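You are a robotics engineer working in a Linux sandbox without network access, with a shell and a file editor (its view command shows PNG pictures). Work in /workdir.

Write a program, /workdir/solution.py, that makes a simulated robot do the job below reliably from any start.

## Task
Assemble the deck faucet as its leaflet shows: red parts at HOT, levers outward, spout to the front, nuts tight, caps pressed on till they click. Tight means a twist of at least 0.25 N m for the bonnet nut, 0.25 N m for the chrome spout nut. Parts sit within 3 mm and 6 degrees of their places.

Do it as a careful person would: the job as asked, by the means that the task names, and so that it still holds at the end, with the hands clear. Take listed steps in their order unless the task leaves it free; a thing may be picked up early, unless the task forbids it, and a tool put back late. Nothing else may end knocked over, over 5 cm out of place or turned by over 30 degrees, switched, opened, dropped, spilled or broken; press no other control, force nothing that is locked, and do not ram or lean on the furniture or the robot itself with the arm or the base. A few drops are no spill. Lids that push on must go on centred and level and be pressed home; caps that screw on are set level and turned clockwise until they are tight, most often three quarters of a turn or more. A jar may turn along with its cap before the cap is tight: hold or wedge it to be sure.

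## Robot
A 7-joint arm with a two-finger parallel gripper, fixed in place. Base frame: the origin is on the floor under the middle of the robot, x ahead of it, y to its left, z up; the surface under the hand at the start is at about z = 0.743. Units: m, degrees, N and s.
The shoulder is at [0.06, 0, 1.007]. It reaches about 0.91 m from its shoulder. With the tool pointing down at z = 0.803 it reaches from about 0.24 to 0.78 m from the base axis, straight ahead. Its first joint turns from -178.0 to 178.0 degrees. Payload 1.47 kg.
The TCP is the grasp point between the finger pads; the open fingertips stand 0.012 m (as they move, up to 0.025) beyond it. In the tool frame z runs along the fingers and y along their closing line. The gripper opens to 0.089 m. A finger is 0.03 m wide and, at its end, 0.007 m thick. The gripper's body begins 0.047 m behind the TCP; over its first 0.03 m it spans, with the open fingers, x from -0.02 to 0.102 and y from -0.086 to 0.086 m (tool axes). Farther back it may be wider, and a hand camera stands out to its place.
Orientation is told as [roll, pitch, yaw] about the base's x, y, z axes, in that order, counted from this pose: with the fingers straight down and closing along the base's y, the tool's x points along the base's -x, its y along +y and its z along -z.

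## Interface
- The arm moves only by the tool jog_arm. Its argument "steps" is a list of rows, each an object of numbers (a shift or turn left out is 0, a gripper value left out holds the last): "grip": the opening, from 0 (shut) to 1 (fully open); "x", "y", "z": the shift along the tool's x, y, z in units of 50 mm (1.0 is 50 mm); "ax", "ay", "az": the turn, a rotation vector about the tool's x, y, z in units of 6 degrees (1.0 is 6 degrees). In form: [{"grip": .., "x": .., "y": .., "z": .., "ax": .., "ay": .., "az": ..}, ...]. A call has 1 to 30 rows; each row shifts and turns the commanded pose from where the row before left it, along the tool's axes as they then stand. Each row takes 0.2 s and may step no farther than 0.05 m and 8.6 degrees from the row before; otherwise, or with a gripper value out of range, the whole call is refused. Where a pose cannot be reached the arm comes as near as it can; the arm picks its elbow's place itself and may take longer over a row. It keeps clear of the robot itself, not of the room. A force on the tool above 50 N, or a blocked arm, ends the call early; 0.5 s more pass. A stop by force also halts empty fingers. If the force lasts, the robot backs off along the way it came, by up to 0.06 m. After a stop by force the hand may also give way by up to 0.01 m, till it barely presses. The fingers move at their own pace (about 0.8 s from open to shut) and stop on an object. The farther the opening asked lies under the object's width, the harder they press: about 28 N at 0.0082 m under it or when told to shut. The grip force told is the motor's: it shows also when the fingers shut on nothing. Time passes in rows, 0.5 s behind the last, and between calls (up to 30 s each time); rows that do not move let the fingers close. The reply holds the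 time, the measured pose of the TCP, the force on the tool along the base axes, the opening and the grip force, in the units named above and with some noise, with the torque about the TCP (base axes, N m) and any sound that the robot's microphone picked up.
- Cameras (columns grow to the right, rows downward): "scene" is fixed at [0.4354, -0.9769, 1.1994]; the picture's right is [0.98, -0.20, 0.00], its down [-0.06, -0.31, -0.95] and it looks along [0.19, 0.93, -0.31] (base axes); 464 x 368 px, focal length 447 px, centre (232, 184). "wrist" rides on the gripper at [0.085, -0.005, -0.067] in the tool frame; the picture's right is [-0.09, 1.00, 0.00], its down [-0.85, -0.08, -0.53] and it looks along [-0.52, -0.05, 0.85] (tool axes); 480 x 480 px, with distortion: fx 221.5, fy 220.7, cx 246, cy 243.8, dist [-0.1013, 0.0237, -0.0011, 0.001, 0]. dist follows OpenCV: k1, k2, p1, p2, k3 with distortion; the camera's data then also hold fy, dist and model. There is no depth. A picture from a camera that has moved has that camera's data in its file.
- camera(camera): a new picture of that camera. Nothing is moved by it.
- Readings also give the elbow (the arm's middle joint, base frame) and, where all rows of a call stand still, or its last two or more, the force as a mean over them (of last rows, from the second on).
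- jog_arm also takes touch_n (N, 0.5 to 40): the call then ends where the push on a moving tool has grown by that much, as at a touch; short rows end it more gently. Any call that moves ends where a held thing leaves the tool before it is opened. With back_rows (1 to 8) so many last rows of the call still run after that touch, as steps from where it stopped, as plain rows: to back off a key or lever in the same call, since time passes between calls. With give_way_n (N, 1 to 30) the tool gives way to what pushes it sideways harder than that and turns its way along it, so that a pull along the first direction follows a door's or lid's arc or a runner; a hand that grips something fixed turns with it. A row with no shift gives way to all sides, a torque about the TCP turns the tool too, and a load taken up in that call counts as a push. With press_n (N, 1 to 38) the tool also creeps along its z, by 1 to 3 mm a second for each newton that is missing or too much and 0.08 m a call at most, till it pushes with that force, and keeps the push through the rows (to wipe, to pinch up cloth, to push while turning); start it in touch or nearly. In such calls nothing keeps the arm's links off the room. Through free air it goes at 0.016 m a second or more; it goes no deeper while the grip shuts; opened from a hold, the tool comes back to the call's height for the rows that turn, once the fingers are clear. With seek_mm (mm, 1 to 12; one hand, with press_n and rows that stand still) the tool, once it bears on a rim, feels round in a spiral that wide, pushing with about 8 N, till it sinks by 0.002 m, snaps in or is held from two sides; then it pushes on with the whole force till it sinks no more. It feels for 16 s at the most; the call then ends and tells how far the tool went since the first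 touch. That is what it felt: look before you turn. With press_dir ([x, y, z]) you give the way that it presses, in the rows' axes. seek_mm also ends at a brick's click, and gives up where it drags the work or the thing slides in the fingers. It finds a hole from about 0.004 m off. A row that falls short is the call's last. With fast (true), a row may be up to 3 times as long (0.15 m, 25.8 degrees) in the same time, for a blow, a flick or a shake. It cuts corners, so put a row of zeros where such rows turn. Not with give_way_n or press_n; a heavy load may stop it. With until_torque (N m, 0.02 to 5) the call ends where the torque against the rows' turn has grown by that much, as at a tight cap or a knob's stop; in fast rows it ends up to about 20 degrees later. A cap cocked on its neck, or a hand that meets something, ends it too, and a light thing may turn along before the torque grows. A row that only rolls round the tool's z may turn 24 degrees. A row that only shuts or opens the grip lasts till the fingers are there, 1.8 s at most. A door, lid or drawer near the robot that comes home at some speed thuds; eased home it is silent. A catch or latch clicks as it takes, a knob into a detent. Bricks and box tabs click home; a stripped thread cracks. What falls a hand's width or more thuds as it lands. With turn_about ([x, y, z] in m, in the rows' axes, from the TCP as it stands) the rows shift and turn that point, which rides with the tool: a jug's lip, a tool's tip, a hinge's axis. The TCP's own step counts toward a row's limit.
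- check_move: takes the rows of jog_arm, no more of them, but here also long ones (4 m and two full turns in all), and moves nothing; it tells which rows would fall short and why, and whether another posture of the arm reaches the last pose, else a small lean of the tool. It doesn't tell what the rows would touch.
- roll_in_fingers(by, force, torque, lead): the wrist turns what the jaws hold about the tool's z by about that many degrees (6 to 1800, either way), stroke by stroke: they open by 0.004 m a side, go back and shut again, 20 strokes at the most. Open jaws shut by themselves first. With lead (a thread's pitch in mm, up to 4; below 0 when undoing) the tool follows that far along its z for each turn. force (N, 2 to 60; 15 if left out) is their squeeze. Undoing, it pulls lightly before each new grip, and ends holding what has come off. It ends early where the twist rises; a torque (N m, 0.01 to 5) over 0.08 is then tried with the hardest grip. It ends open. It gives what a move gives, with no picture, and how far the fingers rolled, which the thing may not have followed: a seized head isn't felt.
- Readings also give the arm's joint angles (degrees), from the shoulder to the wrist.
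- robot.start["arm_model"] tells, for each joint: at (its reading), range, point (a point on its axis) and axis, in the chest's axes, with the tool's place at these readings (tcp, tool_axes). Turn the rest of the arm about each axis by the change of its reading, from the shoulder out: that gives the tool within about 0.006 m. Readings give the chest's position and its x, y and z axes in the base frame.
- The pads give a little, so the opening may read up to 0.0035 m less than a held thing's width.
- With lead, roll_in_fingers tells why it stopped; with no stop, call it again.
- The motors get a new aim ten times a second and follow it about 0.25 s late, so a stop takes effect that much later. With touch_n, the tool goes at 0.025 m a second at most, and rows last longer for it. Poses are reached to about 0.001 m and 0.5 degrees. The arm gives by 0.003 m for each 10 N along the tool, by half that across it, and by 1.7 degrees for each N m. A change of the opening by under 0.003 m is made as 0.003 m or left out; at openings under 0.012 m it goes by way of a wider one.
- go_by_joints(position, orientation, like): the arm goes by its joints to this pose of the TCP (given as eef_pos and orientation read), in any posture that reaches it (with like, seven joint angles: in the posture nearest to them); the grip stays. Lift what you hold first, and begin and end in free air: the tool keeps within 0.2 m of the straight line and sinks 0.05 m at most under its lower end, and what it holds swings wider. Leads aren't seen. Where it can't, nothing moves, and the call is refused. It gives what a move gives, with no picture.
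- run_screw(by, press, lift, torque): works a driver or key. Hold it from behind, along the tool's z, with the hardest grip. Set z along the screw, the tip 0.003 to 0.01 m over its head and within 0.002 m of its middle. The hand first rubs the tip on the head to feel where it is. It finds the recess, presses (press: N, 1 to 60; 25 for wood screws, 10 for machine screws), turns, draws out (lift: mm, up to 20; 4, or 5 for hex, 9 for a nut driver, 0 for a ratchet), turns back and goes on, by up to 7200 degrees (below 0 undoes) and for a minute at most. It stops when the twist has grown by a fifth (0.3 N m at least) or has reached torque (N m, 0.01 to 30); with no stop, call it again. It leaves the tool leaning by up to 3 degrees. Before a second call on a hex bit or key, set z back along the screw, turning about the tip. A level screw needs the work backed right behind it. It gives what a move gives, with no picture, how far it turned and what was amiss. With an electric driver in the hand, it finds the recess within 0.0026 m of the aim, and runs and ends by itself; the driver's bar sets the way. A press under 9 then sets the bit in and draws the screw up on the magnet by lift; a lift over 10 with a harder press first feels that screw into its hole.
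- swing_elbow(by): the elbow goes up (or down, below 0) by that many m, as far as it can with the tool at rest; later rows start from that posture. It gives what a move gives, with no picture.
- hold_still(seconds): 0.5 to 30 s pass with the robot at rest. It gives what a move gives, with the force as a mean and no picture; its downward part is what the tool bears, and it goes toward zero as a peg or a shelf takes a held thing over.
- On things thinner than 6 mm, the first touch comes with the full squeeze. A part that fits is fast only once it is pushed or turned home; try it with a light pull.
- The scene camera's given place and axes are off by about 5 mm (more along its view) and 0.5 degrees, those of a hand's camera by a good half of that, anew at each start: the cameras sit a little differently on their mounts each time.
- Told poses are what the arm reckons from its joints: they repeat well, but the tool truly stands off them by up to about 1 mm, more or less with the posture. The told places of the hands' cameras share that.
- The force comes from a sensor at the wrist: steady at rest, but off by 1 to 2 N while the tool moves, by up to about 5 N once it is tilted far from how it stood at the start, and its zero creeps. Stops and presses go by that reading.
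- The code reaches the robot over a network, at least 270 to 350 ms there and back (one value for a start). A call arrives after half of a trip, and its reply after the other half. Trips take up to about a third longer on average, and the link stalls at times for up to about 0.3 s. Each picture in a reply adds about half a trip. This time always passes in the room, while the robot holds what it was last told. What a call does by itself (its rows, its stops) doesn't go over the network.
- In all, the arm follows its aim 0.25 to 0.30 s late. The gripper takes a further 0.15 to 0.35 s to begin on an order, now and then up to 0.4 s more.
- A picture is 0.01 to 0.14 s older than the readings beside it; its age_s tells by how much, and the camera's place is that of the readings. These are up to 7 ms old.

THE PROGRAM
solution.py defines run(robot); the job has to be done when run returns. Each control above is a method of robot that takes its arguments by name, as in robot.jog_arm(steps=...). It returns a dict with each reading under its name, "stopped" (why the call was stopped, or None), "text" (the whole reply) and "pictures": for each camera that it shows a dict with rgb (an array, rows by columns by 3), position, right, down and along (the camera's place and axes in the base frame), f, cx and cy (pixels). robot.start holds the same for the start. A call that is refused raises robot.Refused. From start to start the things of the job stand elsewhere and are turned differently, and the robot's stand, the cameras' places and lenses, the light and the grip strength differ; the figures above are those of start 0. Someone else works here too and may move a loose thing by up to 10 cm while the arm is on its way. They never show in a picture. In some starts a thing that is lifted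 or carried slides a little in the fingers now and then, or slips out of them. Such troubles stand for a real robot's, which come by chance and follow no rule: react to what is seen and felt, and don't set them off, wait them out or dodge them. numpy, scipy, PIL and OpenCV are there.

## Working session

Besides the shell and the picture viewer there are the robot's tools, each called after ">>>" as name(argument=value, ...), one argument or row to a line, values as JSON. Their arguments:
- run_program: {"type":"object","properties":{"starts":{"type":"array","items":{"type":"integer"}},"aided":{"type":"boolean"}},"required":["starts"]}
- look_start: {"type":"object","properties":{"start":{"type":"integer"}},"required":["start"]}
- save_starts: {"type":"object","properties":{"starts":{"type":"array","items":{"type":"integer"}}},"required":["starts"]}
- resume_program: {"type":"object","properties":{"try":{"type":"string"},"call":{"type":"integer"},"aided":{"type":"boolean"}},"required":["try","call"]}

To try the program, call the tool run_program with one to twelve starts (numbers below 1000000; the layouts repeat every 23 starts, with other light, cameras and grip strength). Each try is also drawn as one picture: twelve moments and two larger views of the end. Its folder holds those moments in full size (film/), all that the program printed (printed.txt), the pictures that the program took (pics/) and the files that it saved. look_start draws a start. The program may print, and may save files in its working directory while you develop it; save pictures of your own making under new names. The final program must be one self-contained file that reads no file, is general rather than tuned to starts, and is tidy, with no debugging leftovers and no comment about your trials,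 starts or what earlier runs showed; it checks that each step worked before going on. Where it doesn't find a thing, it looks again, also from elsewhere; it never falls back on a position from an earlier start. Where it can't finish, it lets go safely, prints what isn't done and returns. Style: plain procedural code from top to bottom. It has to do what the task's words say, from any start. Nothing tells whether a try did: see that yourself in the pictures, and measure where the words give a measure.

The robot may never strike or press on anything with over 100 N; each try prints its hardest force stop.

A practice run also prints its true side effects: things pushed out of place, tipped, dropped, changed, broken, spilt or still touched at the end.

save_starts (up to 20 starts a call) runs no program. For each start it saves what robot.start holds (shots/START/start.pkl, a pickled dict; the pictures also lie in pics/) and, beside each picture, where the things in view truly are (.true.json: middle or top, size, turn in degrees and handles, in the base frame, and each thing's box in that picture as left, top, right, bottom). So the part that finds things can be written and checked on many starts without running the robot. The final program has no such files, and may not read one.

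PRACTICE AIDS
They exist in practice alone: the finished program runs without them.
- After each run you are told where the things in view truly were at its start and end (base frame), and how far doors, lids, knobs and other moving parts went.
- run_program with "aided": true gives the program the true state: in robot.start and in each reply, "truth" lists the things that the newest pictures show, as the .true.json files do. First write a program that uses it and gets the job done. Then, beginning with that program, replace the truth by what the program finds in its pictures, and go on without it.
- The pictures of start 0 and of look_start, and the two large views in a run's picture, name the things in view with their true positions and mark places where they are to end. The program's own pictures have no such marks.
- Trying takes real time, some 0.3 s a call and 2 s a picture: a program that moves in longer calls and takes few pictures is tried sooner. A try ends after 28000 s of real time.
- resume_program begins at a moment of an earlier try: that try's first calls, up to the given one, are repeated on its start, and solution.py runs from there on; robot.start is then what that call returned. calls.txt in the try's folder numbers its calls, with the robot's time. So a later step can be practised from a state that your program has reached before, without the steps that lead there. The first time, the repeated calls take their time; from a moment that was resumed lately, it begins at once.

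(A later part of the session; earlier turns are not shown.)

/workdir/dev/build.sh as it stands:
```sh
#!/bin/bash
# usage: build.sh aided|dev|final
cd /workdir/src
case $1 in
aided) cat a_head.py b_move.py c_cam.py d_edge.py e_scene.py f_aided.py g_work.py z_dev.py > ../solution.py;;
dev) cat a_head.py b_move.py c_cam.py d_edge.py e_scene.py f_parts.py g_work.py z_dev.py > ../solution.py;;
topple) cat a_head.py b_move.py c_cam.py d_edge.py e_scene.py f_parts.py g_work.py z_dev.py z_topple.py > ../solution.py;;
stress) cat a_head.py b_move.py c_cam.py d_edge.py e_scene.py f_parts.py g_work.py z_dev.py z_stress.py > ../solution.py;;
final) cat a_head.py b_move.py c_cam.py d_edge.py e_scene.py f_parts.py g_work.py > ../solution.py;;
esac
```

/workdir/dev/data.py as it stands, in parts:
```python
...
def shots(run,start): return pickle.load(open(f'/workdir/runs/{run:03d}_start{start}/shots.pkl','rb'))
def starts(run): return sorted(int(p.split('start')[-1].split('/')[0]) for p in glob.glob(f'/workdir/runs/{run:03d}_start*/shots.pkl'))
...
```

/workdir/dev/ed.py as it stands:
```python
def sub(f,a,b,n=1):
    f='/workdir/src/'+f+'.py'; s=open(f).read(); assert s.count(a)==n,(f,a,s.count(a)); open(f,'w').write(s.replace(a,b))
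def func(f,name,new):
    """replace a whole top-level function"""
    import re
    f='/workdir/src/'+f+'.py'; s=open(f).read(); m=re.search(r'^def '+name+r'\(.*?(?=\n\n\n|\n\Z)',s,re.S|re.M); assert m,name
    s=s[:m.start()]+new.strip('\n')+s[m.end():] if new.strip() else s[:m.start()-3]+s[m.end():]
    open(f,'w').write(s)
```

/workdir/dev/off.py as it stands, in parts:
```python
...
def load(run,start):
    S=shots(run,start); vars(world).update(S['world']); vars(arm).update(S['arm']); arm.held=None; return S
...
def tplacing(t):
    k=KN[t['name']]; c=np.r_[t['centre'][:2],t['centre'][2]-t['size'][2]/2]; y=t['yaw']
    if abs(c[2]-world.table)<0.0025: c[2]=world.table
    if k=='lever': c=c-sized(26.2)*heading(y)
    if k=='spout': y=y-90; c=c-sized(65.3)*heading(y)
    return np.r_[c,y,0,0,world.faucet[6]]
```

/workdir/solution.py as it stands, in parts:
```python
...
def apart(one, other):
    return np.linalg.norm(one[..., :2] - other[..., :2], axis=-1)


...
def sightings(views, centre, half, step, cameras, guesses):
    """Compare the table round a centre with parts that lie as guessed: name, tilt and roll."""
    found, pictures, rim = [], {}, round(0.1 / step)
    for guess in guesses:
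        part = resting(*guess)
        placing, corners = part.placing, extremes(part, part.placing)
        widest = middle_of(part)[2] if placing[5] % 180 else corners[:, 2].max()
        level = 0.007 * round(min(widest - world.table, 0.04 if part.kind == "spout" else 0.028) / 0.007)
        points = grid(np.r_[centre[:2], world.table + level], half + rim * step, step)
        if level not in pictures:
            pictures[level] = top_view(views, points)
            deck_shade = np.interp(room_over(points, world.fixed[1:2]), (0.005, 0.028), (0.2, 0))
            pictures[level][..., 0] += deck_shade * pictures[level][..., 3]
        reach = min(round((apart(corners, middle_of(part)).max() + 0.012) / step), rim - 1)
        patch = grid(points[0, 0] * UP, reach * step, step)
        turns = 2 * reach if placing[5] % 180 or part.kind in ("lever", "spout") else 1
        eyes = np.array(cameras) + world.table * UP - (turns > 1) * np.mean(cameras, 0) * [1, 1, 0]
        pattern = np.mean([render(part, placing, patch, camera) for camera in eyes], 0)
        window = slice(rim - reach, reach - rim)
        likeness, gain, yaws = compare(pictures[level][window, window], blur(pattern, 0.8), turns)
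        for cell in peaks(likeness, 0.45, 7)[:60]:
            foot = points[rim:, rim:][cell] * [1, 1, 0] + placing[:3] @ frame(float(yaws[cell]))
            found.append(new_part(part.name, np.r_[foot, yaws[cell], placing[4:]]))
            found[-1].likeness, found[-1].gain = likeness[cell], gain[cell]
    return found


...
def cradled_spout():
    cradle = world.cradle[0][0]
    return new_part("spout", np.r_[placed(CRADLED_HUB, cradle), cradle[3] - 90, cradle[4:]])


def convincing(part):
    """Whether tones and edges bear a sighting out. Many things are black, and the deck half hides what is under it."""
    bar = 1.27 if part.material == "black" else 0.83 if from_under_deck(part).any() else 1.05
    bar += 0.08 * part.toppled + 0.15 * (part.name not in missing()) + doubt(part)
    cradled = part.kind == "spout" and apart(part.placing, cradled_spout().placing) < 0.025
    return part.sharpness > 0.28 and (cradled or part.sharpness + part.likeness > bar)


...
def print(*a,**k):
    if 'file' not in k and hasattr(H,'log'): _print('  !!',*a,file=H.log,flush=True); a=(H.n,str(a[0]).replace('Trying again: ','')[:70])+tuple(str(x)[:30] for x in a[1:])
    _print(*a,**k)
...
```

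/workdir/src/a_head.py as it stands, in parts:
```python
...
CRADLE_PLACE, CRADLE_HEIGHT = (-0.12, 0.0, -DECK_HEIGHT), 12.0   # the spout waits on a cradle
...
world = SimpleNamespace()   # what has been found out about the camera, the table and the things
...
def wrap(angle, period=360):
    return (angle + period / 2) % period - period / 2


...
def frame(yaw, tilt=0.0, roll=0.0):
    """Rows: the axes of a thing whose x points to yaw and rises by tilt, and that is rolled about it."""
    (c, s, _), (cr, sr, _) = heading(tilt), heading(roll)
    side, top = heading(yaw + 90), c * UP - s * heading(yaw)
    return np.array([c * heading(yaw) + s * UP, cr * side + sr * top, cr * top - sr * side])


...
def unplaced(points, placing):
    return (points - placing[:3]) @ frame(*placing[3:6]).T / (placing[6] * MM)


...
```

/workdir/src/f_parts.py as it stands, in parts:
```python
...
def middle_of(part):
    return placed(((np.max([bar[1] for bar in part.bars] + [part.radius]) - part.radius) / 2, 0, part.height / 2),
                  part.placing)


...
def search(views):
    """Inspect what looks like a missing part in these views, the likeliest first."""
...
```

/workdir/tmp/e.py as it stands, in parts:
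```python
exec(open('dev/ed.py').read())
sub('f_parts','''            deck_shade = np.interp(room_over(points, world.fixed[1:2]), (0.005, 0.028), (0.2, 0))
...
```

```bash
cd /workdir && awk '/^40[5-9] /{p=1} /^48[0-9] /{p=0} p' runs/061_start86/log.txt | cut -c1-230 | grep -v 'find_missing/look_from' | head -80
```

```text
405 1056.5 fit/let_go/move ring [0.6718, -0.0295, 0.8868] [0.0, 0.0, -177.2] F [0.5, 0.5, 0.3] Tz 0.01 o 0.0505  TRUE [0.672, -0.029, 0.824] 47.0 tilt 0
406 1059.7 fit/seen_in_place/look_from/travel ring [0.5834, -0.0227, 0.9714] [-0.1, -0.2, 177.5] F [0.6, 0.5, 0.5] Tz 0.01 o 0.0887  TRUE [0.672, -0.029, 0.824] 47.0 tilt 0
407 fit/seen_in_place/look_from picture 80
  dbg tones ring 0.083354 -0.026220776
408 1066.0 fit/fetch/look_again/inspect/look_down_on/look_from/travel spout [0.553, -0.0622, 0.8603] [-0.1, 0.0, -84.5] F [0.5, 0.7, 0.3] Tz 0.01 o 0.0372  TRUE [0.552, -0.033, 0.771] 3.0 tilt 0
409 fit/fetch/look_again/inspect/look_down_on/look_from picture 81
  guess spout 0.72 [0.545 0.047] -> spout r0 m1.52 l0.68 q0.47 e67 [  4. -10.] | spout r0 m1.22 l0.64 q0.23 e-5 [-7. 15.]
410 1070.3 fit/fetch/take/travel spout [0.552, -0.0046, 0.8285] [0.0, 0.0, -86.2] F [0.4, 0.7, 0.6] Tz 0.01 o 0.0372  TRUE [0.552, -0.033, 0.771] 3.0 tilt 0
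411 fit/fetch/take/confirm picture 82
  confirm spout 1 q0.55 [-0.1 -0.5 -0.1]
  confirm spout 2 q0.52 [-0.1 -0.1  0.4]
412 1072.9 fit/fetch/take/move spout [0.5512, -0.0051, 0.8208] [0.0, 0.0, -86.2] F [0.3, 0.3, 0.8] Tz 0.01 o 0.0372  TRUE [0.552, -0.033, 0.771] 3.0 tilt 0
413 1076.9 fit/fetch/take/feel_towards spout [0.5514, -0.0054, 0.7834] [0.0, 0.0, -86.2] F [0.7, 0.5, 0.7] Tz 0.01 o 0.0372  TRUE [0.552, -0.033, 0.771] 3.0 tilt 0
414 1079.1 fit/fetch/take/close_on/set_grip spout [0.5514, -0.0054, 0.7834] [0.0, 0.0, -86.2] F [0.1, 0.6, 0.5] Tz 0.0 o 0.0167  TRUE [0.553, -0.033, 0.771] 4.0 tilt 0
415 1080.7 fit/fetch/take/move spout [0.5513, -0.0051, 0.8299] [0.1, 0.0, -86.2] F [0.4, 0.9, 0.7] Tz 0.01 o 0.0 stopped in row 2: the held thing left the tool TRUE [0.554, -0.034, 0.771] 4.0 tilt 0
  !! Trying again: the spout slipped out of the fingers.
416 1082.3 back_off None [0.5511, -0.005, 0.8339] [0.0, 0.0, -86.2] F [0.3, 1.0, 0.3] Tz 0.01 o 0.0  
433 1140.6 fit/fetch/find_missing/search/inspect/look_down_on/look_from/travel spout [0.5506, -0.0725, 0.8602] [-0.1, 0.1, -87.5] F [0.5, 0.6, 0.6] Tz 0.01 o 0.0369  TRUE [0.554, -0.034, 0.771] 4.0 tilt 0
434 fit/fetch/find_missing/search/inspect/look_down_on/look_from picture 91
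  guess spout 0.79 [0.55  0.036] -> spout r0 m1.54 l0.71 q0.46 e59 [-1.  4.] | spout r0 m1.43 l0.70 q0.33 e24 [-1.  2.]
435 1147.5 fit/fetch/look_again/inspect/look_down_on/look_from/travel spout [0.4816, 0.0152, 0.8465] [0.1, 15.0, -175.1] F [0.4, 0.4, 0.8] Tz 0.01 o 0.0369  TRUE [0.554, -0.034, 0.771] 4.0 tilt 0
436 fit/fetch/look_again/inspect/look_down_on/look_from picture 92
  guess spout 0.71 [0.549 0.041] -> spout r0 m1.57 l0.71 q0.51 e71 [ 0. -0.] | spout r0 m1.52 l0.70 q0.50 e71 [ 1. -5.]
437 1152.6 fit/fetch/take/drag_out/set_grip spout [0.4817, 0.0153, 0.8467] [0.1, 15.0, -175.1] F [0.3, 0.4, 0.7] Tz 0.0 o 0.0  TRUE [0.554, -0.034, 0.771] 4.0 tilt 0
438 1155.9 fit/fetch/take/drag_out/travel spout [0.4691, -0.1537, 0.8285] [0.2, 0.2, -177.2] F [0.5, 0.8, 0.8] Tz 0.02 o 0.0  TRUE [0.554, -0.034, 0.771] 4.0 tilt 0
439 1160.0 fit/fetch/take/drag_out/feel_towards spout [0.4691, -0.1531, 0.803] [0.2, 0.2, -177.2] F [0.2, 0.6, 0.3] Tz 0.01 o 0.0  TRUE [0.554, -0.034, 0.771] 4.0 tilt 0
440 1166.0 fit/fetch/take/drag_out/feel_towards spout [0.5507, -0.1194, 0.8043] [0.2, 0.3, -177.2] F [0.2, 0.2, 1.1] Tz 0.01 o 0.0 stopped in row 24: touch TRUE [0.555, -0.032, 0.771] 5.0 tilt 0
441 1168.2 fit/fetch/take/drag_out/feel_towards spout [0.552, -0.1198, 0.8039] [0.0, 0.0, -177.3] F [1.4, -1.3, 0.9] Tz -0.02 o 0.0 stopped in row 4: touch TRUE [0.555, -0.032, 0.771] 5.0 tilt 0
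442 1170.4 fit/fetch/take/drag_out spout [0.5518, -0.1199, 0.8038] [-0.1, 0.1, -177.3] F [0.9, -1.5, 3.9] Tz -0.02 o 0.0  TRUE [0.555, -0.032, 0.771] 5.0 tilt 0
443 1175.2 fit/fetch/take/drag_out spout [0.4681, -0.1528, 0.8013] [-0.1, -0.1, -177.3] F [0.5, 0.6, 0.3] Tz 0.02 o 0.0  TRUE [0.555, -0.032, 0.771] 5.0 tilt 0
444 1177.0 fit/fetch/take/drag_out/move spout [0.468, -0.1524, 0.8213] [-0.1, -0.1, -177.3] F [0.4, 0.7, 0.4] Tz 0.01 o 0.0  TRUE [0.555, -0.032, 0.771] 5.0 tilt 0
  !! Trying again: the hand cannot get at the spout.
445 1178.6 back_off None [0.4679, -0.1527, 0.8351] [-0.1, -0.1, -177.3] F [0.3, 0.6, 0.5] Tz 0.01 o 0.0  
462 1229.4 fit/fetch/find_missing/search/inspect/look_down_on/look_from/travel spout [0.4802, 0.0182, 0.8459] [0.0, 15.0, -175.0] F [0.1, 0.8, 0.5] Tz -0.02 o 0.0375  TRUE [0.555, -0.032, 0.771] 5.0 tilt 0
463 fit/fetch/find_missing/search/inspect/look_down_on/look_from picture 101
  guess spout 0.78 [0.547 0.044] -> spout r0 m1.57 l0.72 q0.54 e81 [ 2. -6.] | spout r0 m1.56 l0.73 q0.46 e57 [ 2. -2.]
464 1236.2 fit/fetch/look_again/inspect/look_down_on/look_from/travel spout [0.5585, -0.0711, 0.8602] [-0.1, -0.1, -84.5] F [0.5, 0.8, 0.5] Tz 0.01 o 0.0375  TRUE [0.555, -0.032, 0.771] 5.0 tilt 0
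465 fit/fetch/look_again/inspect/look_down_on/look_from picture 102
  guess spout 0.72 [0.549 0.038] -> spout r0 m1.60 l0.73 q0.55 e85 [-1.  3.] | spout r0 m1.52 l0.71 q0.48 e69 [0. 1.]
466 1241.7 fit/fetch/take/drag_out/set_grip spout [0.5585, -0.0711, 0.8603] [-0.1, -0.1, -84.5] F [0.5, 0.7, 0.5] Tz 0.01 o 0.0  TRUE [0.555, -0.032, 0.771] 5.0 tilt 0
467 1246.3 fit/fetch/take/drag_out/travel spout [0.4817, -0.168, 0.8275] [-0.1, 0.3, -177.1] F [0.2, 0.8, 0.4] Tz 0.01 o 0.0  TRUE [0.555, -0.032, 0.771] 5.0 tilt 0
468 1250.1 fit/fetch/take/drag_out/feel_towards spout [0.4828, -0.1683, 0.8036] [-0.1, 0.3, -177.0] F [0.4, 0.7, 0.5] Tz 0.0 o 0.0  TRUE [0.555, -0.032, 0.771] 5.0 tilt 0
469 1256.2 fit/fetch/take/drag_out/feel_towards spout [0.5599, -0.1192, 0.8045] [0.2, -0.1, -177.1] F [0.3, 0.3, 1.1] Tz 0.0 o 0.0 stopped in row 25: touch TRUE [0.556, -0.032, 0.771] 6.0 tilt 0
470 1258.0 fit/fetch/take/drag_out/feel_towards spout [0.5596, -0.1192, 0.8044] [0.2, -0.1, -177.1] F [-0.1, 0.1, 1.1] Tz 0.01 o 0.0 stopped in row 3: touch TRUE [0.556, -0.032, 0.771] 6.0 tilt 0
471 1260.2 fit/fetch/take/drag_out spout [0.5597, -0.1196, 0.804] [0.2, 0.1, -177.1] F [-0.3, -0.5, 5.0] Tz 0.01 o 0.0  TRUE [0.556, -0.032, 0.771] 6.0 tilt 0
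472 1265.2 fit/fetch/take/drag_out spout [0.4818, -0.1681, 0.8018] [-0.1, 0.3, -177.1] F [0.2, 0.8, 0.4] Tz 0.01 o 0.0  TRUE [0.556, -0.032, 0.771] 6.0 tilt 0
473 1266.8 fit/fetch/take/drag_out/move spout [0.4818, -0.1686, 0.8215] [-0.1, 0.3, -177.1] F [0.5, 0.4, 0.6] Tz 0.0 o 0.0  TRUE [0.556, -0.032, 0.771] 6.0 tilt 0
  !! Trying again: the hand cannot get at the spout.
474 1268.4 back_off None [0.4817, -0.1684, 0.834] [-0.1, 0.3, -177.1] F [0.5, 1.0, 0.0] Tz 0.0 o 0.0  
```

```bash
cd /workdir && cp -r src tmp/src_v8 && python3 - <<'E'
exec(open('dev/ed.py').read())
sub('f_parts','''            found[-1].likeness, found[-1].gain = likeness[cell], gain[cell]
    return found
''','''            found[-1].likeness, found[-1].gain = likeness[cell], gain[cell]
    return [part for part in found if part.placing[4] == 0 or not on_cradle(part)]
''')
sub('f_parts','''def convincing(part):''','''def on_cradle(part):
    return part.kind == "spout" and apart(part.placing, cradled_spout().placing) < 0.025


def convincing(part):''')
sub('f_parts','''    cradled = part.kind == "spout" and apart(part.placing, cradled_spout().placing) < 0.025
    return part.sharpness > 0.28 and (cradled or part.sharpness + part.likeness > bar)''','''    return part.sharpness > 0.28 and (on_cradle(part) or part.sharpness + part.likeness > bar)''')
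E
python3 - <<'E'
import sys; sys.path.insert(0,'/workdir/dev')
from data import *
S=shots(61,86)
for c in S['calls']:
    if c['n'] in (410,435,437,464,466) : print(c['n'],c['part'])
E
python3 dev/resume.py 61:86:416:13:15 && sed -i 's/if world.done<14 and world.only!=.spout.: inspect(cradled_spout())/world.upset.add("spout")/' solution.py && tail -15 solution.py | cut -c1-200
```

```text
410 ('spout', array([  0.5492,   0.0374,   0.7468, 273.928 ,   0.    ,   0.    ,   1.0631]))
435 ('spout', array([  0.5489,   0.0407,   0.7347, 274.9106,  -2.    ,   0.    ,   1.0631]))
437 ('spout', array([  0.5492,   0.0404,   0.7347, 274.4917,  -2.    ,   0.    ,   1.0631]))
464 ('spout', array([  0.5491,   0.038 ,   0.7468, 275.5346,   0.    ,   0.    ,   1.0631]))
466 ('spout', array([  0.5478,   0.0405,   0.7347, 276.7482,  -2.    ,   0.    ,   1.0631]))
    K['clutter']=np.float32(np.unpackbits(K['clutter'],axis=1)[:,:K['n']])
    vars(world).update(K); world.fixed=[(K['fixed'][0][0],DECK)]+K['fixed'][1:]+[(K['fixed'][0][0],f) for f in DECK_FEET]; world.stocked=True
    cr=np.r_[world.faucet[:3]+CRADLE_PLACE@frame(world.faucet[3]),world.faucet[3:]]; world.cradle=[(cr,b) for b in CRADLE]
    world.fixed+=solids_of(new_part(s[0],seat_of(*s)) for s in STEPS[:world.done])
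    arm.pose=make_pose(arm.at,bearing(arm.axes[:,1])+90,np.degrees(np.arctan2(arm.axes[2,0],-arm.axes[2,2]))); back_off()
    world.upset.add("spout")
def bring_within_reach():
    if world.only:
        world.upset={world.only}
        persist(fetch,world.only,world.faucet); print('HELD'); set_aside()
        raise Stuck('end of test')
_fit=fit
def fit(*step):
    if STEPS.index(step)>=world.stop: raise Stuck('end of test')
    if STEPS.index(step)>=world.done: _fit(*step)
```

>>> resume_program(
  try="061_start86",
  call=416,
  aided=true,
)

```text
start 86: the program ran to its end; ended at 1223 s after 58 calls; force stops 0; side effects: none; picture: runs/062_start86/film.png
truly, at the start (base frame, m): rubber valve seat middle [0.57, 0.146, 0.742], turned -100.0 degrees; red valve cartridge middle [0.671, 0.288, 0.762], turned -47.0 degrees; chrome valve cover middle [0.719, 0.174, 0.751], turned -94.0 degrees; faucet lever middle [0.598, 0.374, 0.742], turned 32.0 degrees; white bearing ring middle [0.545, -0.225, 0.738], turned -71.0 degrees; rubber valve seat middle [0.448, -0.205, 0.742], turned -31.0 degrees; blue valve cartridge middle [0.718, -0.211, 0.762], turned -140.0 degrees; chrome valve cover middle [0.854, -0.268, 0.751], turned -90.0 degrees; faucet lever middle [0.658, -0.393, 0.742], turned -5.0 degrees; white bearing ring middle [0.588, -0.167, 0.738], turned -85.0 degrees; swing spout middle [0.552, -0.033, 0.771], turned 3.0 degrees; bonnet nut middle [0.659, 0.161, 0.742], turned -78.0 degrees; red index button middle [0.688, -0.318, 0.74], turned -70.0 degrees; bonnet nut middle [0.681, -0.249, 0.742], turned -91.0 degrees; blue index button middle [0.547, 0.326, 0.74], turned -127.0 degrees; chrome spout nut middle [0.73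, 0.297, 0.74], turned -82.0 degrees
truly, at the end (base frame, m): chrome valve cover middle [0.668, 0.079, 0.828], turned -114.0 degrees; faucet lever middle [0.666, 0.106, 0.855], turned 93.0 degrees; white bearing ring middle [0.673, -0.029, 0.869], turned -42.0 degrees; chrome valve cover middle [0.678, -0.136, 0.828], turned -86.0 degrees; faucet lever middle [0.679, -0.164, 0.855], turned -88.0 degrees; white bearing ring middle [0.672, -0.029, 0.824], turned 47.0 degrees; swing spout middle [0.602, -0.032, 0.852], turned -88.0 degrees; red index button middle [0.667, 0.078, 0.871], turned -40.0 degrees; blue index button middle [0.678, -0.136, 0.871], turned -157.0 degrees; chrome spout nut middle [0.474, 0.241, 0.74], turned -75.0 degrees; black dome cap middle [0.516, 0.098, 0.742], turned -121.0 degrees; faucet leaflet middle [0.891, 0.041, 0.872], turned -88.0 degrees
54 Stopped: end of test. Not done: spout nut at the post, cap at
```

```bash
cd /workdir && grep -E 'guess|confirm|!!|dbg' runs/062_start86/log.txt | cut -c1-200; grep -n "on_cradle" src/*.py; grep -n "DEBUG" src/[a-g]*.py
```

```text
  guess cap 0.94 [0.517 0.099] -> cap r0 m1.91 l0.92 q0.77 e34 [-1. -1.] | spout nut r0 m0.90 l0.55 q0.17 e-11 [ 2. -4.]
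  guess ring 0.91 [ 0.545 -0.224] -> ring r0 m1.87 l0.88 q0.78 e80 [ 0. -2.] | spout nut r0 m0.81 l0.47 q0.42 e24 [ 0. -2.]
  guess spout nut 0.86 [0.475 0.241] -> spout nut r0 m1.76 l0.90 q0.52 e37 [-1.  0.]
  guess spout 0.79 [0.55  0.036] -> spout r0 m1.48 l0.69 q0.38 e40 [-0.  1.] | spout r0 m1.29 l0.64 q0.35 e25 [  12. -160.]
  guess spout 0.69 [0.55  0.037] -> spout r0 m1.50 l0.69 q0.42 e53 [ 0. -1.] | spout r0 m1.32 l0.63 q0.40 e36 [  13. -159.]
30 fit/fit/fetch/take/confirm picture 13
  confirm spout 1 q0.47 [-0.   0.1 -0.4]
  confirm spout 2 q0.51 [-0.  -0.  -0.7]
  dbg spout {} short -1.2
  guess ring 0.88 [ 0.545 -0.225] -> ring r0 m1.86 l0.88 q0.76 e79 [-0.  0.]
45 fit/fit/fetch/take/confirm picture 15
  confirm ring 1 q0.55 [ 0.   0.2 -0.2]
  confirm ring 2 q0.65 [0.1 0.  0. ]
  dbg ring {} short 0.9
  !! Stopped: end of test. Not done: spout nut at the post, cap at the post
src/f_parts.py:118:    return [part for part in found if part.placing[4] == 0 or not on_cradle(part)]
src/f_parts.py:205:def on_cradle(part):
src/f_parts.py:213:    return part.sharpness > 0.28 and (on_cradle(part) or part.sharpness + part.likeness > bar)
src/f_parts.py:229:    DEBUG(guess, found)
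src/g_work.py:258:    DEBUG2("lever felt", part.placing[5], np.array(excess) / MM)
src/g_work.py:333:        DEBUG2(arm.held.name, remedy, 'short %.1f' % ((arm.at[2] - z) / MM))
src/g_work.py:349:        DEBUG2('key', turn, 'short %.1f' % ((arm.at[2] - z) / MM))
src/g_work.py:400:    DEBUG2('tones', part.name, brightness, yellowness)
```

```bash
cd /workdir && cat dev/data.py | head -40; ls shots | wc -l; ls shots/100 shots/100/pics 2>/dev/null; python3 - <<'E'
import json,glob,numpy as np,os
R=[]
for d in sorted(glob.glob('/workdir/shots/*'),key=lambda s:int(os.path.basename(s))):
    T={}
    for f in glob.glob(d+'/**/*.true.json',recursive=True):
        j=json.load(open(f)); j=j if isinstance(j,list) else j.get('things',j)
        for t in j: T[t['name']]=t
    if d.endswith('/1'): print(list(T))
    s=T.get('swing spout'); l=T.get('faucet leaflet')
    if s and l: R.append((int(os.path.basename(d)),round((s['yaw']-l['yaw']+180)%360-180)))
print(len(R),sorted(set(r[1] for r in R)))
E
```

```text
import glob,pickle,numpy as np,cv2,sys,time
np.set_printoptions(precision=4,suppress=True,linewidth=220)
def shots(run,start): return pickle.load(open(f'/workdir/runs/{run:03d}_start{start}/shots.pkl','rb'))
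def starts(run): return sorted(int(p.split('start')[-1].split('/')[0]) for p in glob.glob(f'/workdir/runs/{run:03d}_start*/shots.pkl'))
def save(ims,cols=4,name='tmp/s.png',k=1):
    ims=[np.clip(i,0,255).astype(np.uint8) for i in ims]; ims=[np.dstack([i]*3) if i.ndim==2 else i for i in ims]
    if k!=1: ims=[cv2.resize(i,None,fx=k,fy=k,interpolation=cv2.INTER_AREA if k<1 else cv2.INTER_CUBIC) for i in ims]
    H=max(i.shape[0] for i in ims);W=max(i.shape[1] for i in ims)
    ims=[np.pad(i,((0,H-i.shape[0]),(0,W-i.shape[1]),(0,0))) for i in ims]
    while len(ims)%cols: ims.append(ims[0]*0)
    cv2.imwrite('/workdir/'+name,np.vstack([np.hstack(ims[i:i+cols]) for i in range(0,len(ims),cols)])[...,::-1])
def label(im,t,at=(3,14),c=(0,255,0),k=0.5):
    im=np.ascontiguousarray(np.clip(im,0,255).astype(np.uint8)); cv2.putText(im,str(t),at,0,k,c,1,cv2.LINE_AA); return im
KN={'rubber valve seat':'seat','red valve cartridge':'red cartridge','blue valve cartridge':'blue cartridge','bonnet nut':'bonnet nut','chrome valve cover':'cover','faucet lever':'lever','red index button':'red button','blue index button':'blue button','white bearing ring':'ring','swing spout':'spout','chrome spout nut':'spout nut','black dome cap':'cap'}
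def uu(a): return np.array([np.cos(np.radians(a)),np.sin(np.radians(a)),0])
def tpart(t):
    k=KN[t['name']]; c=np.r_[t['centre'][:2],t['foot_top_z'][0]]; y=t['yaw']
    if k=='lever': c=c-(t['size'][0]-t['size'][1])/2*uu(y)
    if k=='spout': y=y-90; c=c-(t['size'][1]-t['size'][0])/2*uu(y)
    return dict(kind=k,at=c,yaw=y,tilt=t['tilt'],size=t['size'])
def tparts(S):
    T={}
    for k in S:
        for t in k['truth'] or []:
            if t['name'] in KN: T[(t['name'],tuple(np.round(t['centre'],2)))]=tpart(t)
    return sorted(T.values(),key=lambda t:list(KN.values()).index(t['kind']))
125
shots/100:
pics
start.pkl

shots/100/pics:
000_scene.json
000_scene.png
000_scene.true.json
000_wrist.json
000_wrist.png
000_wrist.true.json
['rubber valve seat', 'red valve cartridge', 'chrome valve cover', 'faucet lever', 'white bearing ring', 'blue valve cartridge', 'swing spout', 'red index button', 'bonnet nut', 'blue index button', 'chrome spout nut', 'black dome cap']
0 []
```

```bash
cd /workdir && python3 - <<'E'
import json,glob,numpy as np,os,collections
R=collections.defaultdict(list)
for d in sorted(glob.glob('/workdir/shots/*'),key=lambda s:int(os.path.basename(s))):
    T={}
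    for f in glob.glob(d+'/**/*.true.json',recursive=True):
        j=json.load(open(f)); j=j if isinstance(j,list) else j.get('things',j)
        for t in j: T[t['name']]=t
    s=T.get('swing spout')
    if s: R[int(os.path.basename(d))%23].append(round(s['yaw']))
print(dict(R))
E
python3 - <<'E'
import sys,glob; sys.path.insert(0,'/workdir/dev')
exec(open('/workdir/dev/off.py').read())
for run in (55,61):
  for s in starts(run):
    S=load(run,s)
    if 'cradle' not in S['world'] or not world.cradle: continue
    t=[t for k in S['shots'][:12] for t in k['truth'] if t['name']=='swing spout']
    if t:
        p=tplacing(t[0]); c=cradled_spout().placing
        print(s,((p-c)[:3]*1000).round(0),round(wrap(p[3]-c[3])),end='; ')
E
```

```text
{0: [5, 5, 5, 5, 5, 5], 1: [-15, -15, -15, -15, -15, -15], 2: [-171, -171, -171, -171, -171], 3: [-8, -8, -8, -8, -8], 4: [1, 1, 1, 1, 1], 5: [-16, -16, -16, -16, -16], 6: [13, 13, 13, 13, 13], 7: [6, 6, 6, 6, 6], 8: [-11, -11, -11, -11, -11, -11], 9: [-19, -19, -19, -19, -19, -19], 10: [2, 2, 2, 2, 2, 2], 11: [-3, -3, -3, -3, -3, -3], 12: [-31, -31, -31, -31, -31, -31], 13: [-3, -3, -3, -3, -3, -3], 14: [-36, -36, -36, -36, -36, -36], 15: [12, 12, 12, 12, 12, 12], 16: [-7, -7, -7, -7, -7], 17: [3, 3, 3, 3, 3], 18: [8, 8, 8, 8, 8], 19: [-5, -5, -5, -5, -5], 20: [-6, -6, -6, -6, -6], 21: [-18, -18, -18, -18, -18], 22: [-6, -6, -6, -6, -6]}
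80 [ 2. 11. -1.] 0; 81 [ 5. 10. -1.] 0; 82 [ 2. 10. -2.] 0; 85 [-0. 10.  1.] 0; 86 [ 0. 11. -2.] 0; 87 [-2.  8.  2.] 0; 88 [-1. 11.  1.] -5; 89 [ 1. 11. -1.] 0; 90 [ 2. 10. -0.] -5; 91 [ 1. 11.  1.] 0; 86 [-1. 11. -1.] 0; 118 [ 2. 12. -2.] 1; 132 [-1. 11. -1.] 0; 133 [-2. 11.  1.] 1; 151 [ 1. 11.  0.] 0; 155 [-2. 11. -1.] 0; 159 [ 2. 12.  0.] -5; 162 [ 2. 10.  1.] 0; 190 [-2. 10. -0.] 0; 199 [-2.  9.  1.] 5; 
```

```bash
cd /workdir && ls runs | grep -E 'start(2|25|48|71|94|117|140|163|186)$'; python3 - <<'E'
import sys,glob; sys.path.insert(0,'/workdir/dev')
exec(open('/workdir/dev/off.py').read())
import os,re
seen={}
for p in sorted(glob.glob('/workdir/runs/*/shots.pkl'),reverse=True):
    run,s=map(int,re.search(r'(\d+)_start(\d+)',p).groups())
    if s%23 in seen or os.path.getsize(p)<3e7: continue
    S=load(run,s)
    if not hasattr(world,'faucet'): continue
    cr=np.r_[world.faucet[:3]+CRADLE_PLACE@frame(world.faucet[3]),world.faucet[3:]]
    t=[t for k in S['shots'][:12] for t in k['truth'] if t['name']=='swing spout']
    if t and len(cr)==7:
        q=tplacing(t[0]); seen[s%23]=(run,s,unplaced(q[:3],cr).round(0),round(wrap(q[3]-cr[3])))
for k in sorted(seen): print(k,*seen[k])
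E
```

```text
004_start2
016_start2
019_start2
028_start25
029_start48
030_start48
036_start71
0 36 69 [-0. 67. 13.] -90
1 61 162 [-0. 67. 13.] -90
2 36 71 [-1. 67. 10.] -90
3 61 118 [ 0. 68. 10.] -89
4 36 73 [-1. 67. 12.] -90
5 36 74 [ 0. 67. 10.] -98
6 61 190 [-0. 67. 11.] -89
7 43 76 [ 0. 67. 11.] -92
8 53 77 [ 1. 68. 12.] -90
9 54 78 [ 3. 39.  9.] -96
10 54 79 [ 0. 67. 10.] -90
11 55 80 [ 1. 68. 12.] -90
12 55 81 [-1. 68. 11.] -90
13 61 151 [ 1. 67. 12.] -90
14 49 60 [ 0. 68. 12.] -90
15 61 199 [-1. 66. 13.] -85
16 55 85 [-1. 67. 13.] -90
17 61 86 [-1. 67. 10.] -90
18 61 133 [-1. 69. 13.] -89
19 55 88 [-1. 68. 13.] -95
20 55 89 [ 0. 68. 11.] -90
21 61 159 [-0. 69. 12.] -95
22 55 91 [ 0. 68. 13.] -90
```

View /workdir/shots/117/pics/000_scene.png

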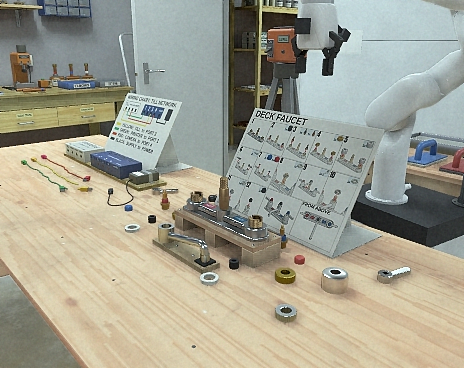

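```bash
cd /workdir && python3 - <<'E'
exec(open('dev/ed.py').read())
sub('f_parts','''    return [part for part in found if part.placing[4] == 0 or not on_cradle(part)]
''','''    return [part for part in found if possible(part)]
''')
func('f_parts','on_cradle','''
def on_cradle(part):
    return part.kind == "spout" and apart(middle_of(part), middle_of(cradled_spout())) < 0.025


def possible(part):
    """The cradle holds the spout level, with its hub towards the peg."""
    return not on_cradle(part) or part.placing[4] == 0 and apart(part.placing, cradled_spout().placing) < 0.05
''')
E
sed -i 's#^final) .*#final) cat a_head.py b_move.py c_cam.py d_edge.py e_scene.py f_parts.py g_work.py | grep -v DEBUG > ../solution.py;;#' dev/build.sh
dev/build.sh final && wc -l solution.py && awk 'length>120' solution.py; python3 -m pyflakes solution.py 2>&1 | head; python3 - <<'E'
import ast,re
s=open('/workdir/solution.py').read(); t=ast.parse(s)
names=[n.name for n in t.body if isinstance(n,(ast.FunctionDef,ast.ClassDef))]+[x.id for n in t.body if isinstance(n,ast.Assign) for x in ast.walk(n.targets[0]) if isinstance(x,ast.Name)]
print([n for n in names if len(re.findall(r'\b'+n+r'\b',s))<2])
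import builtins
defined=set(names)|set(dir(builtins))|{'np','cv2','Rotation','SimpleNamespace'}
for f in t.body:
    if isinstance(f,ast.FunctionDef):
        loc={x.id for x in ast.walk(f) if isinstance(x,ast.Name) and isinstance(x.ctx,ast.Store)}|{a.arg for a in ast.walk(f) if isinstance(a,ast.arg)}
        used={x.id for x in ast.walk(f) if isinstance(x,ast.Name) and isinstance(x.ctx,ast.Load)}
        if used-loc-defined: print(f.name,'undefined',used-loc-defined)
        if loc-used-{'_'}: print(f.name,'unused',loc-used-{'_'})
E
grep -n -i "truth\|open(" solution.py
```

```text
1521 solution.py
python3.13: No module named pyflakes
[]
persist undefined {'mishap'}
run undefined {'trouble'}
```

>>> run_program(
  starts=[300,301,302,303,304,305,306,307],
)

```text
start 300: the program ran to its end; ended at 1247 s after 539 calls; force stops 0; side effects: none; picture: runs/063_start300/film.png
truly, at the start (base frame, m): rubber valve seat middle [0.524, -0.353, 0.747], turned -82.0 degrees; red valve cartridge middle [0.726, 0.041, 0.765], turned -71.0 degrees; chrome valve cover middle [0.676, -0.041, 0.755], turned -103.0 degrees; faucet lever middle [0.672, 0.115, 0.747], turned 2.0 degrees; white bearing ring middle [0.51, -0.007, 0.744], turned -71.0 degrees; rubber valve seat middle [0.436, -0.347, 0.747], turned -137.0 degrees; blue valve cartridge middle [0.616, -0.41, 0.765], turned -174.0 degrees; chrome valve cover middle [0.527, -0.474, 0.755], turned -107.0 degrees; faucet lever middle [0.604, -0.635, 0.747], turned -27.0 degrees; white bearing ring middle [0.463, -0.125, 0.744], turned -113.0 degrees; swing spout middle [0.513, -0.198, 0.774], turned -15.0 degrees; red index button middle [0.403, -0.415, 0.746], turned -95.0 degrees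; bonnet nut middle [0.569, -0.419, 0.747], turned -110.0 degrees; blue index button middle [0.558, 0.024, 0.746], turned -78.0 degrees; chrome spout nut middle [0.817, 0.032, 0.745], turned -77.0 degrees; black dome cap middle [0.675, -0.453, 0.747], turned -111.0 degrees
truly, at the end (base frame, m): chrome valve cover middle [0.653, -0.137, 0.83], turned -131.0 degrees; faucet lever middle [0.66, -0.113, 0.855], turned 75.0 degrees; white bearing ring middle [0.629, -0.231, 0.866], turned -91.0 degrees; chrome valve cover middle [0.604, -0.325, 0.83], turned -77.0 degrees; faucet lever middle [0.597, -0.349, 0.855], turned -106.0 degrees; white bearing ring middle [0.628, -0.231, 0.826], turned -118.0 degrees; swing spout middle [0.568, -0.214, 0.853], turned -106.0 degrees; red index button middle [0.653, -0.137, 0.869], turned -64.0 degrees; blue index button middle [0.603, -0.325, 0.869], turned -97.0 degrees; chrome spout nut middle [0.628, -0.231, 0.876], turned -175.0 degrees; black dome cap middle [0.628, -0.231, 0.89], turned -91.0 degrees; faucet leaflet middle [0.849, -0.259, 0.87], turned -106.0 degrees

start 301: the program ran to its end; ended at 1328 s after 551 calls; force stops 0; side effects: none; picture: runs/063_start301/film.png
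truly, at the start (base frame, m): rubber valve seat middle [0.749, -0.226, 0.739], turned 74.0 degrees; red valve cartridge middle [0.676, -0.301, 0.759], turned 122.0 degrees; chrome valve cover middle [0.598, -0.237, 0.748], turned 84.0 degrees; faucet lever middle [0.618, -0.429, 0.739], turned 159.0 degrees; white bearing ring middle [0.814, -0.204, 0.735], turned 101.0 degrees; rubber valve seat middle [0.697, 0.106, 0.739], turned 90.0 degrees; blue valve cartridge middle [0.545, 0.083, 0.759], turned 35.0 degrees; chrome valve cover middle [0.57, 0.283, 0.748], turned 79.0 degrees; faucet lever middle [0.433, 0.322, 0.739], turned 175.0 degrees; white bearing ring middle [0.771, 0.127, 0.735], turned 111.0 degrees; swing spout middle [0.763, -0.005, 0.769], turned -171.0 degrees; bonnet nut middle [0.671, -0.213, 0.738], turned 100.0 degrees; red index button middle [0.559, 0.164, 0.737], turned 87.0 degrees; bonnet nut middle [0.634, 0.205, 0.738], turned 80.0 degrees; blue index button middle [0.771, -0.348, 0.737], turned 98.0 degrees; chrome spout nut middle [0.716, 0.308, 0.737], turned 92.0 degrees
truly, at the end (base frame, m): chrome valve cover middle [0.661, -0.129, 0.826], turned 95.0 degrees; faucet lever middle [0.665, -0.157, 0.853], turned -81.0 degrees; white bearing ring middle [0.644, -0.021, 0.867], turned 124.0 degrees; chrome valve cover middle [0.627, 0.088, 0.826], turned 59.0 degrees; faucet lever middle [0.624, 0.115, 0.853], turned 98.0 degrees; white bearing ring middle [0.645, -0.02, 0.821], turned 110.0 degrees; swing spout middle [0.715, -0.012, 0.851], turned 97.0 degrees; red index button middle [0.661, -0.129, 0.87], turned 92.0 degrees; blue index button middle [0.628, 0.088, 0.87], turned 134.0 degrees; chrome spout nut middle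 [0.644, -0.021, 0.878], turned 39.0 degrees; black dome cap middle [0.644, -0.021, 0.894], turned 166.0 degrees; faucet leaflet middle [0.412, -0.04, 0.871], turned 96.0 degrees

start 302: the program ran to its end; ended at 1234 s after 508 calls; force stops 0; side effects: none; picture: runs/063_start302/film.png
truly, at the start (base frame, m): rubber valve seat middle [0.573, -0.048, 0.747], turned -125.0 degrees; red valve cartridge middle [0.538, -0.434, 0.767], turned -74.0 degrees; chrome valve cover middle [0.705, 0.015, 0.756], turned -67.0 degrees; faucet lever middle [0.599, 0.253, 0.747], turned -32.0 degrees; white bearing ring middle [0.47, -0.021, 0.743], turned -101.0 degrees; rubber valve seat middle [0.569, -0.331, 0.747], turned -70.0 degrees; blue valve cartridge middle [0.654, 0.07, 0.767], turned -139.0 degrees; chrome valve cover middle [0.772, -0.425, 0.756], turned -108.0 degrees; faucet lever middle [0.724, -0.541, 0.747], turned -26.0 degrees; white bearing ring middle [0.524, 0.087, 0.743], turned -78.0 degrees; swing spout middle [0.514, -0.148, 0.776], turned -8.0 degrees; bonnet nut middle [0.389, -0.331, 0.746], turned -67.0 degrees; red index button middle [0.62, 0.01, 0.745], turned -71.0 degrees; bonnet nut middle [0.554, -0.485, 0.746], turned -125.0 degrees; blue index button middle [0.457, -0.282, 0.745], turned -101.0 degrees; chrome spout nut middle [0.748, 0.12, 0.745], turned -130.0 degrees
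truly, at the end (base frame, m): chrome valve cover middle [0.648, -0.061, 0.833], turned -78.0 degrees; faucet lever middle [0.652, -0.034, 0.86], turned 81.0 degrees; white bearing ring middle [0.632, -0.168, 0.829], turned -112.0 degrees; chrome valve cover middle [0.616, -0.274, 0.833], turned -84.0 degrees; faucet lever middle [0.612, -0.302, 0.86], turned -98.0 degrees; white bearing ring middle [0.632, -0.168, 0.873], turned -100.0 degrees; swing spout middle [0.563, -0.157, 0.858], turned -99.0 degrees; red index button middle [0.648, -0.061, 0.876], turned -79.0 degrees; blue index button middle [0.616, -0.274, 0.876], turned -96.0 degrees; chrome spout nut middle [0.632, -0.168, 0.884], turned -135.0 degrees; black dome cap middle [0.632, -0.168, 0.9], turned -49.0 degrees; faucet leaflet middle [0.872, -0.146, 0.88], turned -95.0 degrees

start 303: the program ran to its end; ended at 1260 s after 535 calls; force stops 0; side effects: none; picture: runs/063_start303/film.png
truly, at the start (base frame, m): rubber valve seat middle [0.58, 0.192, 0.743], turned -137.0 degrees; red valve cartridge middle [0.669, 0.23, 0.761], turned -75.0 degrees; chrome valve cover middle [0.714, 0.11, 0.751], turned -68.0 degrees; faucet lever middle [0.652, 0.298, 0.743], turned 11.0 degrees; white bearing ring middle [0.471, -0.048, 0.739], turned -90.0 degrees; rubber valve seat middle [0.613, -0.227, 0.743], turned -120.0 degrees; blue valve cartridge middle [0.645, -0.336, 0.761], turned -140.0 degrees; chrome valve cover middle [0.739, -0.36, 0.751], turned -89.0 degrees; faucet lever middle [0.698, -0.465, 0.743], turned -8.0 degrees; white bearing ring middle [0.459, -0.155, 0.739], turned -115.0 degrees; swing spout middle [0.552, -0.083, 0.769], turned 1.0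 degrees; bonnet nut middle [0.65, 0.09, 0.743], turned -46.0 degrees; red index button middle [0.526, -0.257, 0.742], turned -77.0 degrees; bonnet nut middle [0.716, -0.265, 0.743], turned -76.0 degrees; blue index button middle [0.574, 0.105, 0.742], turned -62.0 degrees; chrome spout nut middle [0.763, 0.255, 0.741], turned -82.0 degrees
truly, at the end (base frame, m): chrome valve cover middle [0.672, 0.014, 0.825], turned -113.0 degrees; faucet lever middle [0.671, 0.039, 0.85], turned 91.0 degrees; white bearing ring middle [0.673, -0.083, 0.822], turned -80.0 degrees; chrome valve cover middle [0.675, -0.179, 0.825], turned -61.0 degrees; faucet lever middle [0.675, -0.203, 0.85], turned -89.0 degrees; swing spout middle [0.61, -0.082, 0.848], turned -91.0 degrees; red index button middle [0.671, 0.014, 0.864], turned -47.0 degrees; blue index button middle [0.674, -0.179, 0.864], turned -72.0 degrees; chrome spout nut middle [0.672, -0.082, 0.871], turned 93.0 degrees; black dome cap middle [0.672, -0.082, 0.885], turned -51.0 degrees; faucet leaflet middle [0.884, -0.022, 0.862], turned -91.0 degrees
Trying again: the bonnet nut is no longer where it was.
Trying again: the bonnet nut is not where it was.

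start 304: the program ran to its end; ended at 1322 s after 552 calls; force stops 0; side effects: none; picture: runs/063_start304/film.png
truly, at the start (base frame, m): rubber valve seat middle [0.501, 0.026, 0.748], turned -92.0 degrees; red valve cartridge middle [0.625, -0.367, 0.767], turned -74.0 degrees; chrome valve cover middle [0.734, 0.037, 0.756], turned -97.0 degrees; faucet lever middle [0.782, 0.216, 0.748], turned -10.0 degrees; white bearing ring middle [0.58, -0.031, 0.744], turned -92.0 degrees; rubber valve seat middle [0.572, -0.3, 0.748], turned -119.0 degrees; blue valve cartridge middle [0.65, 0.118, 0.767], turned -126.0 degrees; chrome valve cover middle [0.672, -0.46, 0.756], turned -141.0 degrees; faucet lever middle [0.619, -0.626, 0.748], turned 17.0 degrees; white bearing ring middle [0.467, -0.254, 0.744], turned -76.0 degrees; swing spout middle [0.521, -0.162, 0.775], turned -16.0 degrees; bonnet nut middle [0.678, 0.018, 0.747], turned -114.0 degrees; red index button middle [0.481, -0.406, 0.746], turned -74.0 degrees; bonnet nut middle [0.586, -0.421, 0.747], turned -83.0 degrees; blue index button middle [0.47, 0.081, 0.746], turned -138.0 degrees; chrome spout nut middle [0.755, 0.162, 0.746], turned -83.0 degrees
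truly, at the end (base frame, m): chrome valve cover middle [0.663, -0.081, 0.832], turned -107.0 degrees; faucet lever middle [0.665, -0.055, 0.858], turned 83.0 degrees; white bearing ring middle [0.649, -0.182, 0.828], turned 126.0 degrees; chrome valve cover middle [0.636, -0.283, 0.832], turned -103.0 degrees; faucet lever middle [0.632, -0.309, 0.858], turned -97.0 degrees; white bearing ring middle [0.649, -0.182, 0.87], turned -73.0 degrees; swing spout middle [0.584, -0.172, 0.855], turned -99.0 degrees; red index button middle [0.662, -0.081, 0.873], turned -38.0 degrees; blue index button middle [0.635, -0.283, 0.873], turned -158.0 degrees; chrome spout nut middle [0.649, -0.182, 0.88], turned 38.0 degrees; black dome cap middle [0.649, -0.182, 0.895], turned -97.0 degrees; faucet leaflet middle [0.871, -0.208, 0.875], turned -101.0 degrees
Trying again: the cover is no longer where it was.
Trying again: the cover is not where it was.

start 305: the program ran to its end; ended at 1081 s after 464 calls; force stops 0; side effects: none; picture: runs/063_start305/film.png
truly, at the start (base frame, m): rubber valve seat middle [0.516, 0.264, 0.741], turned -83.0 degrees; red valve cartridge middle [0.567, 0.37, 0.76], turned -61.0 degrees; chrome valve cover middle [0.676, 0.269, 0.749], turned -62.0 degrees; faucet lever middle [0.529, 0.418, 0.741], turned 6.0 degrees; white bearing ring middle [0.595, 0.123, 0.737], turned -76.0 degrees; rubber valve seat middle [0.621, -0.214, 0.741], turned -64.0 degrees; blue valve cartridge middle [0.705, -0.155, 0.76], turned -108.0 degrees; chrome valve cover middle [0.878, -0.163, 0.749], turned -84.0 degrees; faucet lever middle [0.767, -0.329, 0.741], turned -10.0 degrees; white bearing ring middle [0.591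, -0.099, 0.737], turned -60.0 degrees; swing spout middle [0.549, 0.048, 0.769], turned 13.0 degrees; bonnet nut middle [0.595, 0.295, 0.741], turned -87.0 degrees; red index button middle [0.484, -0.136, 0.739], turned -92.0 degrees; bonnet nut middle [0.73, -0.214, 0.741], turned -91.0 degrees; blue index button middle [0.43, 0.248, 0.739], turned -117.0 degrees; chrome spout nut middle [0.653, 0.389, 0.739], turned -69.0 degrees
truly, at the end (base frame, m): chrome valve cover middle [0.644, 0.172, 0.825], turned -96.0 degrees; faucet lever middle [0.639, 0.198, 0.851], turned 102.0 degrees; white bearing ring middle [0.667, 0.072, 0.864], turned -76.0 degrees; chrome valve cover middle [0.689, -0.027, 0.825], turned -82.0 degrees; faucet lever middle [0.695, -0.053, 0.851], turned -77.0 degrees; white bearing ring middle [0.666, 0.073, 0.821], turned -33.0 degrees; swing spout middle [0.601, 0.06, 0.849], turned -79.0 degrees; red index button middle [0.644, 0.172, 0.866], turned -62.0 degrees; blue index button middle [0.689, -0.027, 0.866], turned -139.0 degrees; chrome spout nut middle [0.666, 0.072, 0.874], turned 143.0 degrees; black dome cap middle [0.666, 0.072, 0.889], turned -97.0 degrees; faucet leaflet middle [0.879, 0.135, 0.865], turned -74.0 degrees

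start 306: the program ran to its end; ended at 1157 s after 494 calls; force stops 0; side effects: none; picture: runs/063_start306/film.png
truly, at the start (base frame, m): rubber valve seat middle [0.536, 0.174, 0.744], turned -94.0 degrees; red valve cartridge middle [0.682, -0.201, 0.763], turned -55.0 degrees; chrome valve cover middle [0.689, 0.192, 0.752], turned -111.0 degrees; faucet lever middle [0.624, 0.363, 0.744], turned -20.0 degrees; white bearing ring middle [0.479, 0.111, 0.74], turned -120.0 degrees; rubber valve seat middle [0.714, -0.256, 0.744], turned -98.0 degrees; blue valve cartridge middle [0.613, 0.161, 0.763], turned -140.0 degrees; chrome valve cover middle [0.754, -0.293, 0.752], turned -65.0 degrees; faucet lever middle [0.638, -0.441, 0.744], turned 12.0 degrees; white bearing ring middle [0.498, -0.16, 0.74], turned -45.0 degrees; swing spout middle [0.533, -0.038, 0.771], turned 6.0 degrees; bonnet nut middle [0.578, 0.199, 0.744], turned -53.0 degrees; red index button middle [0.582, 0.272, 0.742], turned -64.0 degrees; bonnet nut middle [0.669, -0.269, 0.744], turned -69.0 degrees; blue index button middle [0.648, -0.335, 0.742], turned -64.0 degrees; chrome spout nut middle [0.808, 0.235, 0.742], turned -97.0 degrees
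truly, at the end (base frame, m): chrome valve cover middle [0.642, 0.073, 0.828], turned -121.0 degrees; faucet lever middle [0.639, 0.099, 0.853], turned 96.0 degrees; white bearing ring middle [0.653, -0.027, 0.865], turned -132.0 degrees; chrome valve cover middle [0.665, -0.127, 0.828], turned -35.0 degrees; faucet lever middle [0.666, -0.153, 0.853], turned -84.0 degrees; white bearing ring middle [0.653, -0.027, 0.824], turned -41.0 degrees; swing spout middle [0.588, -0.033, 0.851], turned -84.0 degrees; red index button middle [0.642, 0.073, 0.868], turned -85.0 degrees; blue index button middle [0.664, -0.126, 0.868], turned -28.0 degrees; chrome spout nut middle [0.653, -0.027, 0.875], turned 105.0 degrees; black dome cap middle [0.653, -0.027, 0.89], turned 10.0 degrees
Trying again: the bonnet nut is not where it was.

start 307: the program ran to its end; ended at 1109 s after 482 calls; force stops 0; side effects: none; picture: runs/063_start307/film.png
truly, at the start (base frame, m): rubber valve seat middle [0.533, 0.05, 0.745], turned -101.0 degrees; red valve cartridge middle [0.726, 0.127, 0.764], turned -76.0 degrees; chrome valve cover middle [0.758, -0.049, 0.753], turned -73.0 degrees; faucet lever middle [0.659, 0.186, 0.745], turned 8.0 degrees; white bearing ring middle [0.523, -0.027, 0.741], turned -86.0 degrees; rubber valve seat middle [0.651, 0.042, 0.745], turned -99.0 degrees; blue valve cartridge middle [0.664, -0.402, 0.764], turned -131.0 degrees; chrome valve cover middle [0.649, -0.526, 0.753], turned -89.0 degrees; faucet lever middle [0.537, -0.529, 0.745], turned -27.0 degrees; white bearing ring middle [0.54, -0.319, 0.741], turned -95.0 degrees; swing spout middle [0.526, -0.182, 0.772], turned -11.0 degrees; bonnet nut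 middle [0.609, -0.385, 0.744], turned -125.0 degrees; red index button middle [0.597, 0.011, 0.743], turned -63.0 degrees; bonnet nut middle [0.468, -0.423, 0.744], turned -127.0 degrees; blue index button middle [0.583, -0.48, 0.743], turned -127.0 degrees; chrome spout nut middle [0.869, 0.013, 0.743], turned -150.0 degrees
truly, at the end (base frame, m): chrome valve cover middle [0.662, -0.108, 0.829], turned -78.0 degrees; faucet lever middle [0.667, -0.082, 0.854], turned 79.0 degrees; white bearing ring middle [0.644, -0.207, 0.866], turned -92.0 degrees; chrome valve cover middle [0.625, -0.305, 0.829], turned -57.0 degrees; faucet lever middle [0.62, -0.331, 0.854], turned -100.0 degrees; white bearing ring middle [0.643, -0.206, 0.825], turned 80.0 degrees; swing spout middle [0.58, -0.194, 0.852], turned -101.0 degrees; red index button middle [0.662, -0.108, 0.869], turned -74.0 degrees; blue index button middle [0.625, -0.305, 0.869], turned -97.0 degrees; chrome spout nut middle [0.643, -0.206, 0.876], turned 151.0 degrees; black dome cap middle [0.643, -0.206, 0.891], turned -72.0 degrees; faucet leaflet middle [0.841, -0.341, 0.873], turned -101.0 degrees
```

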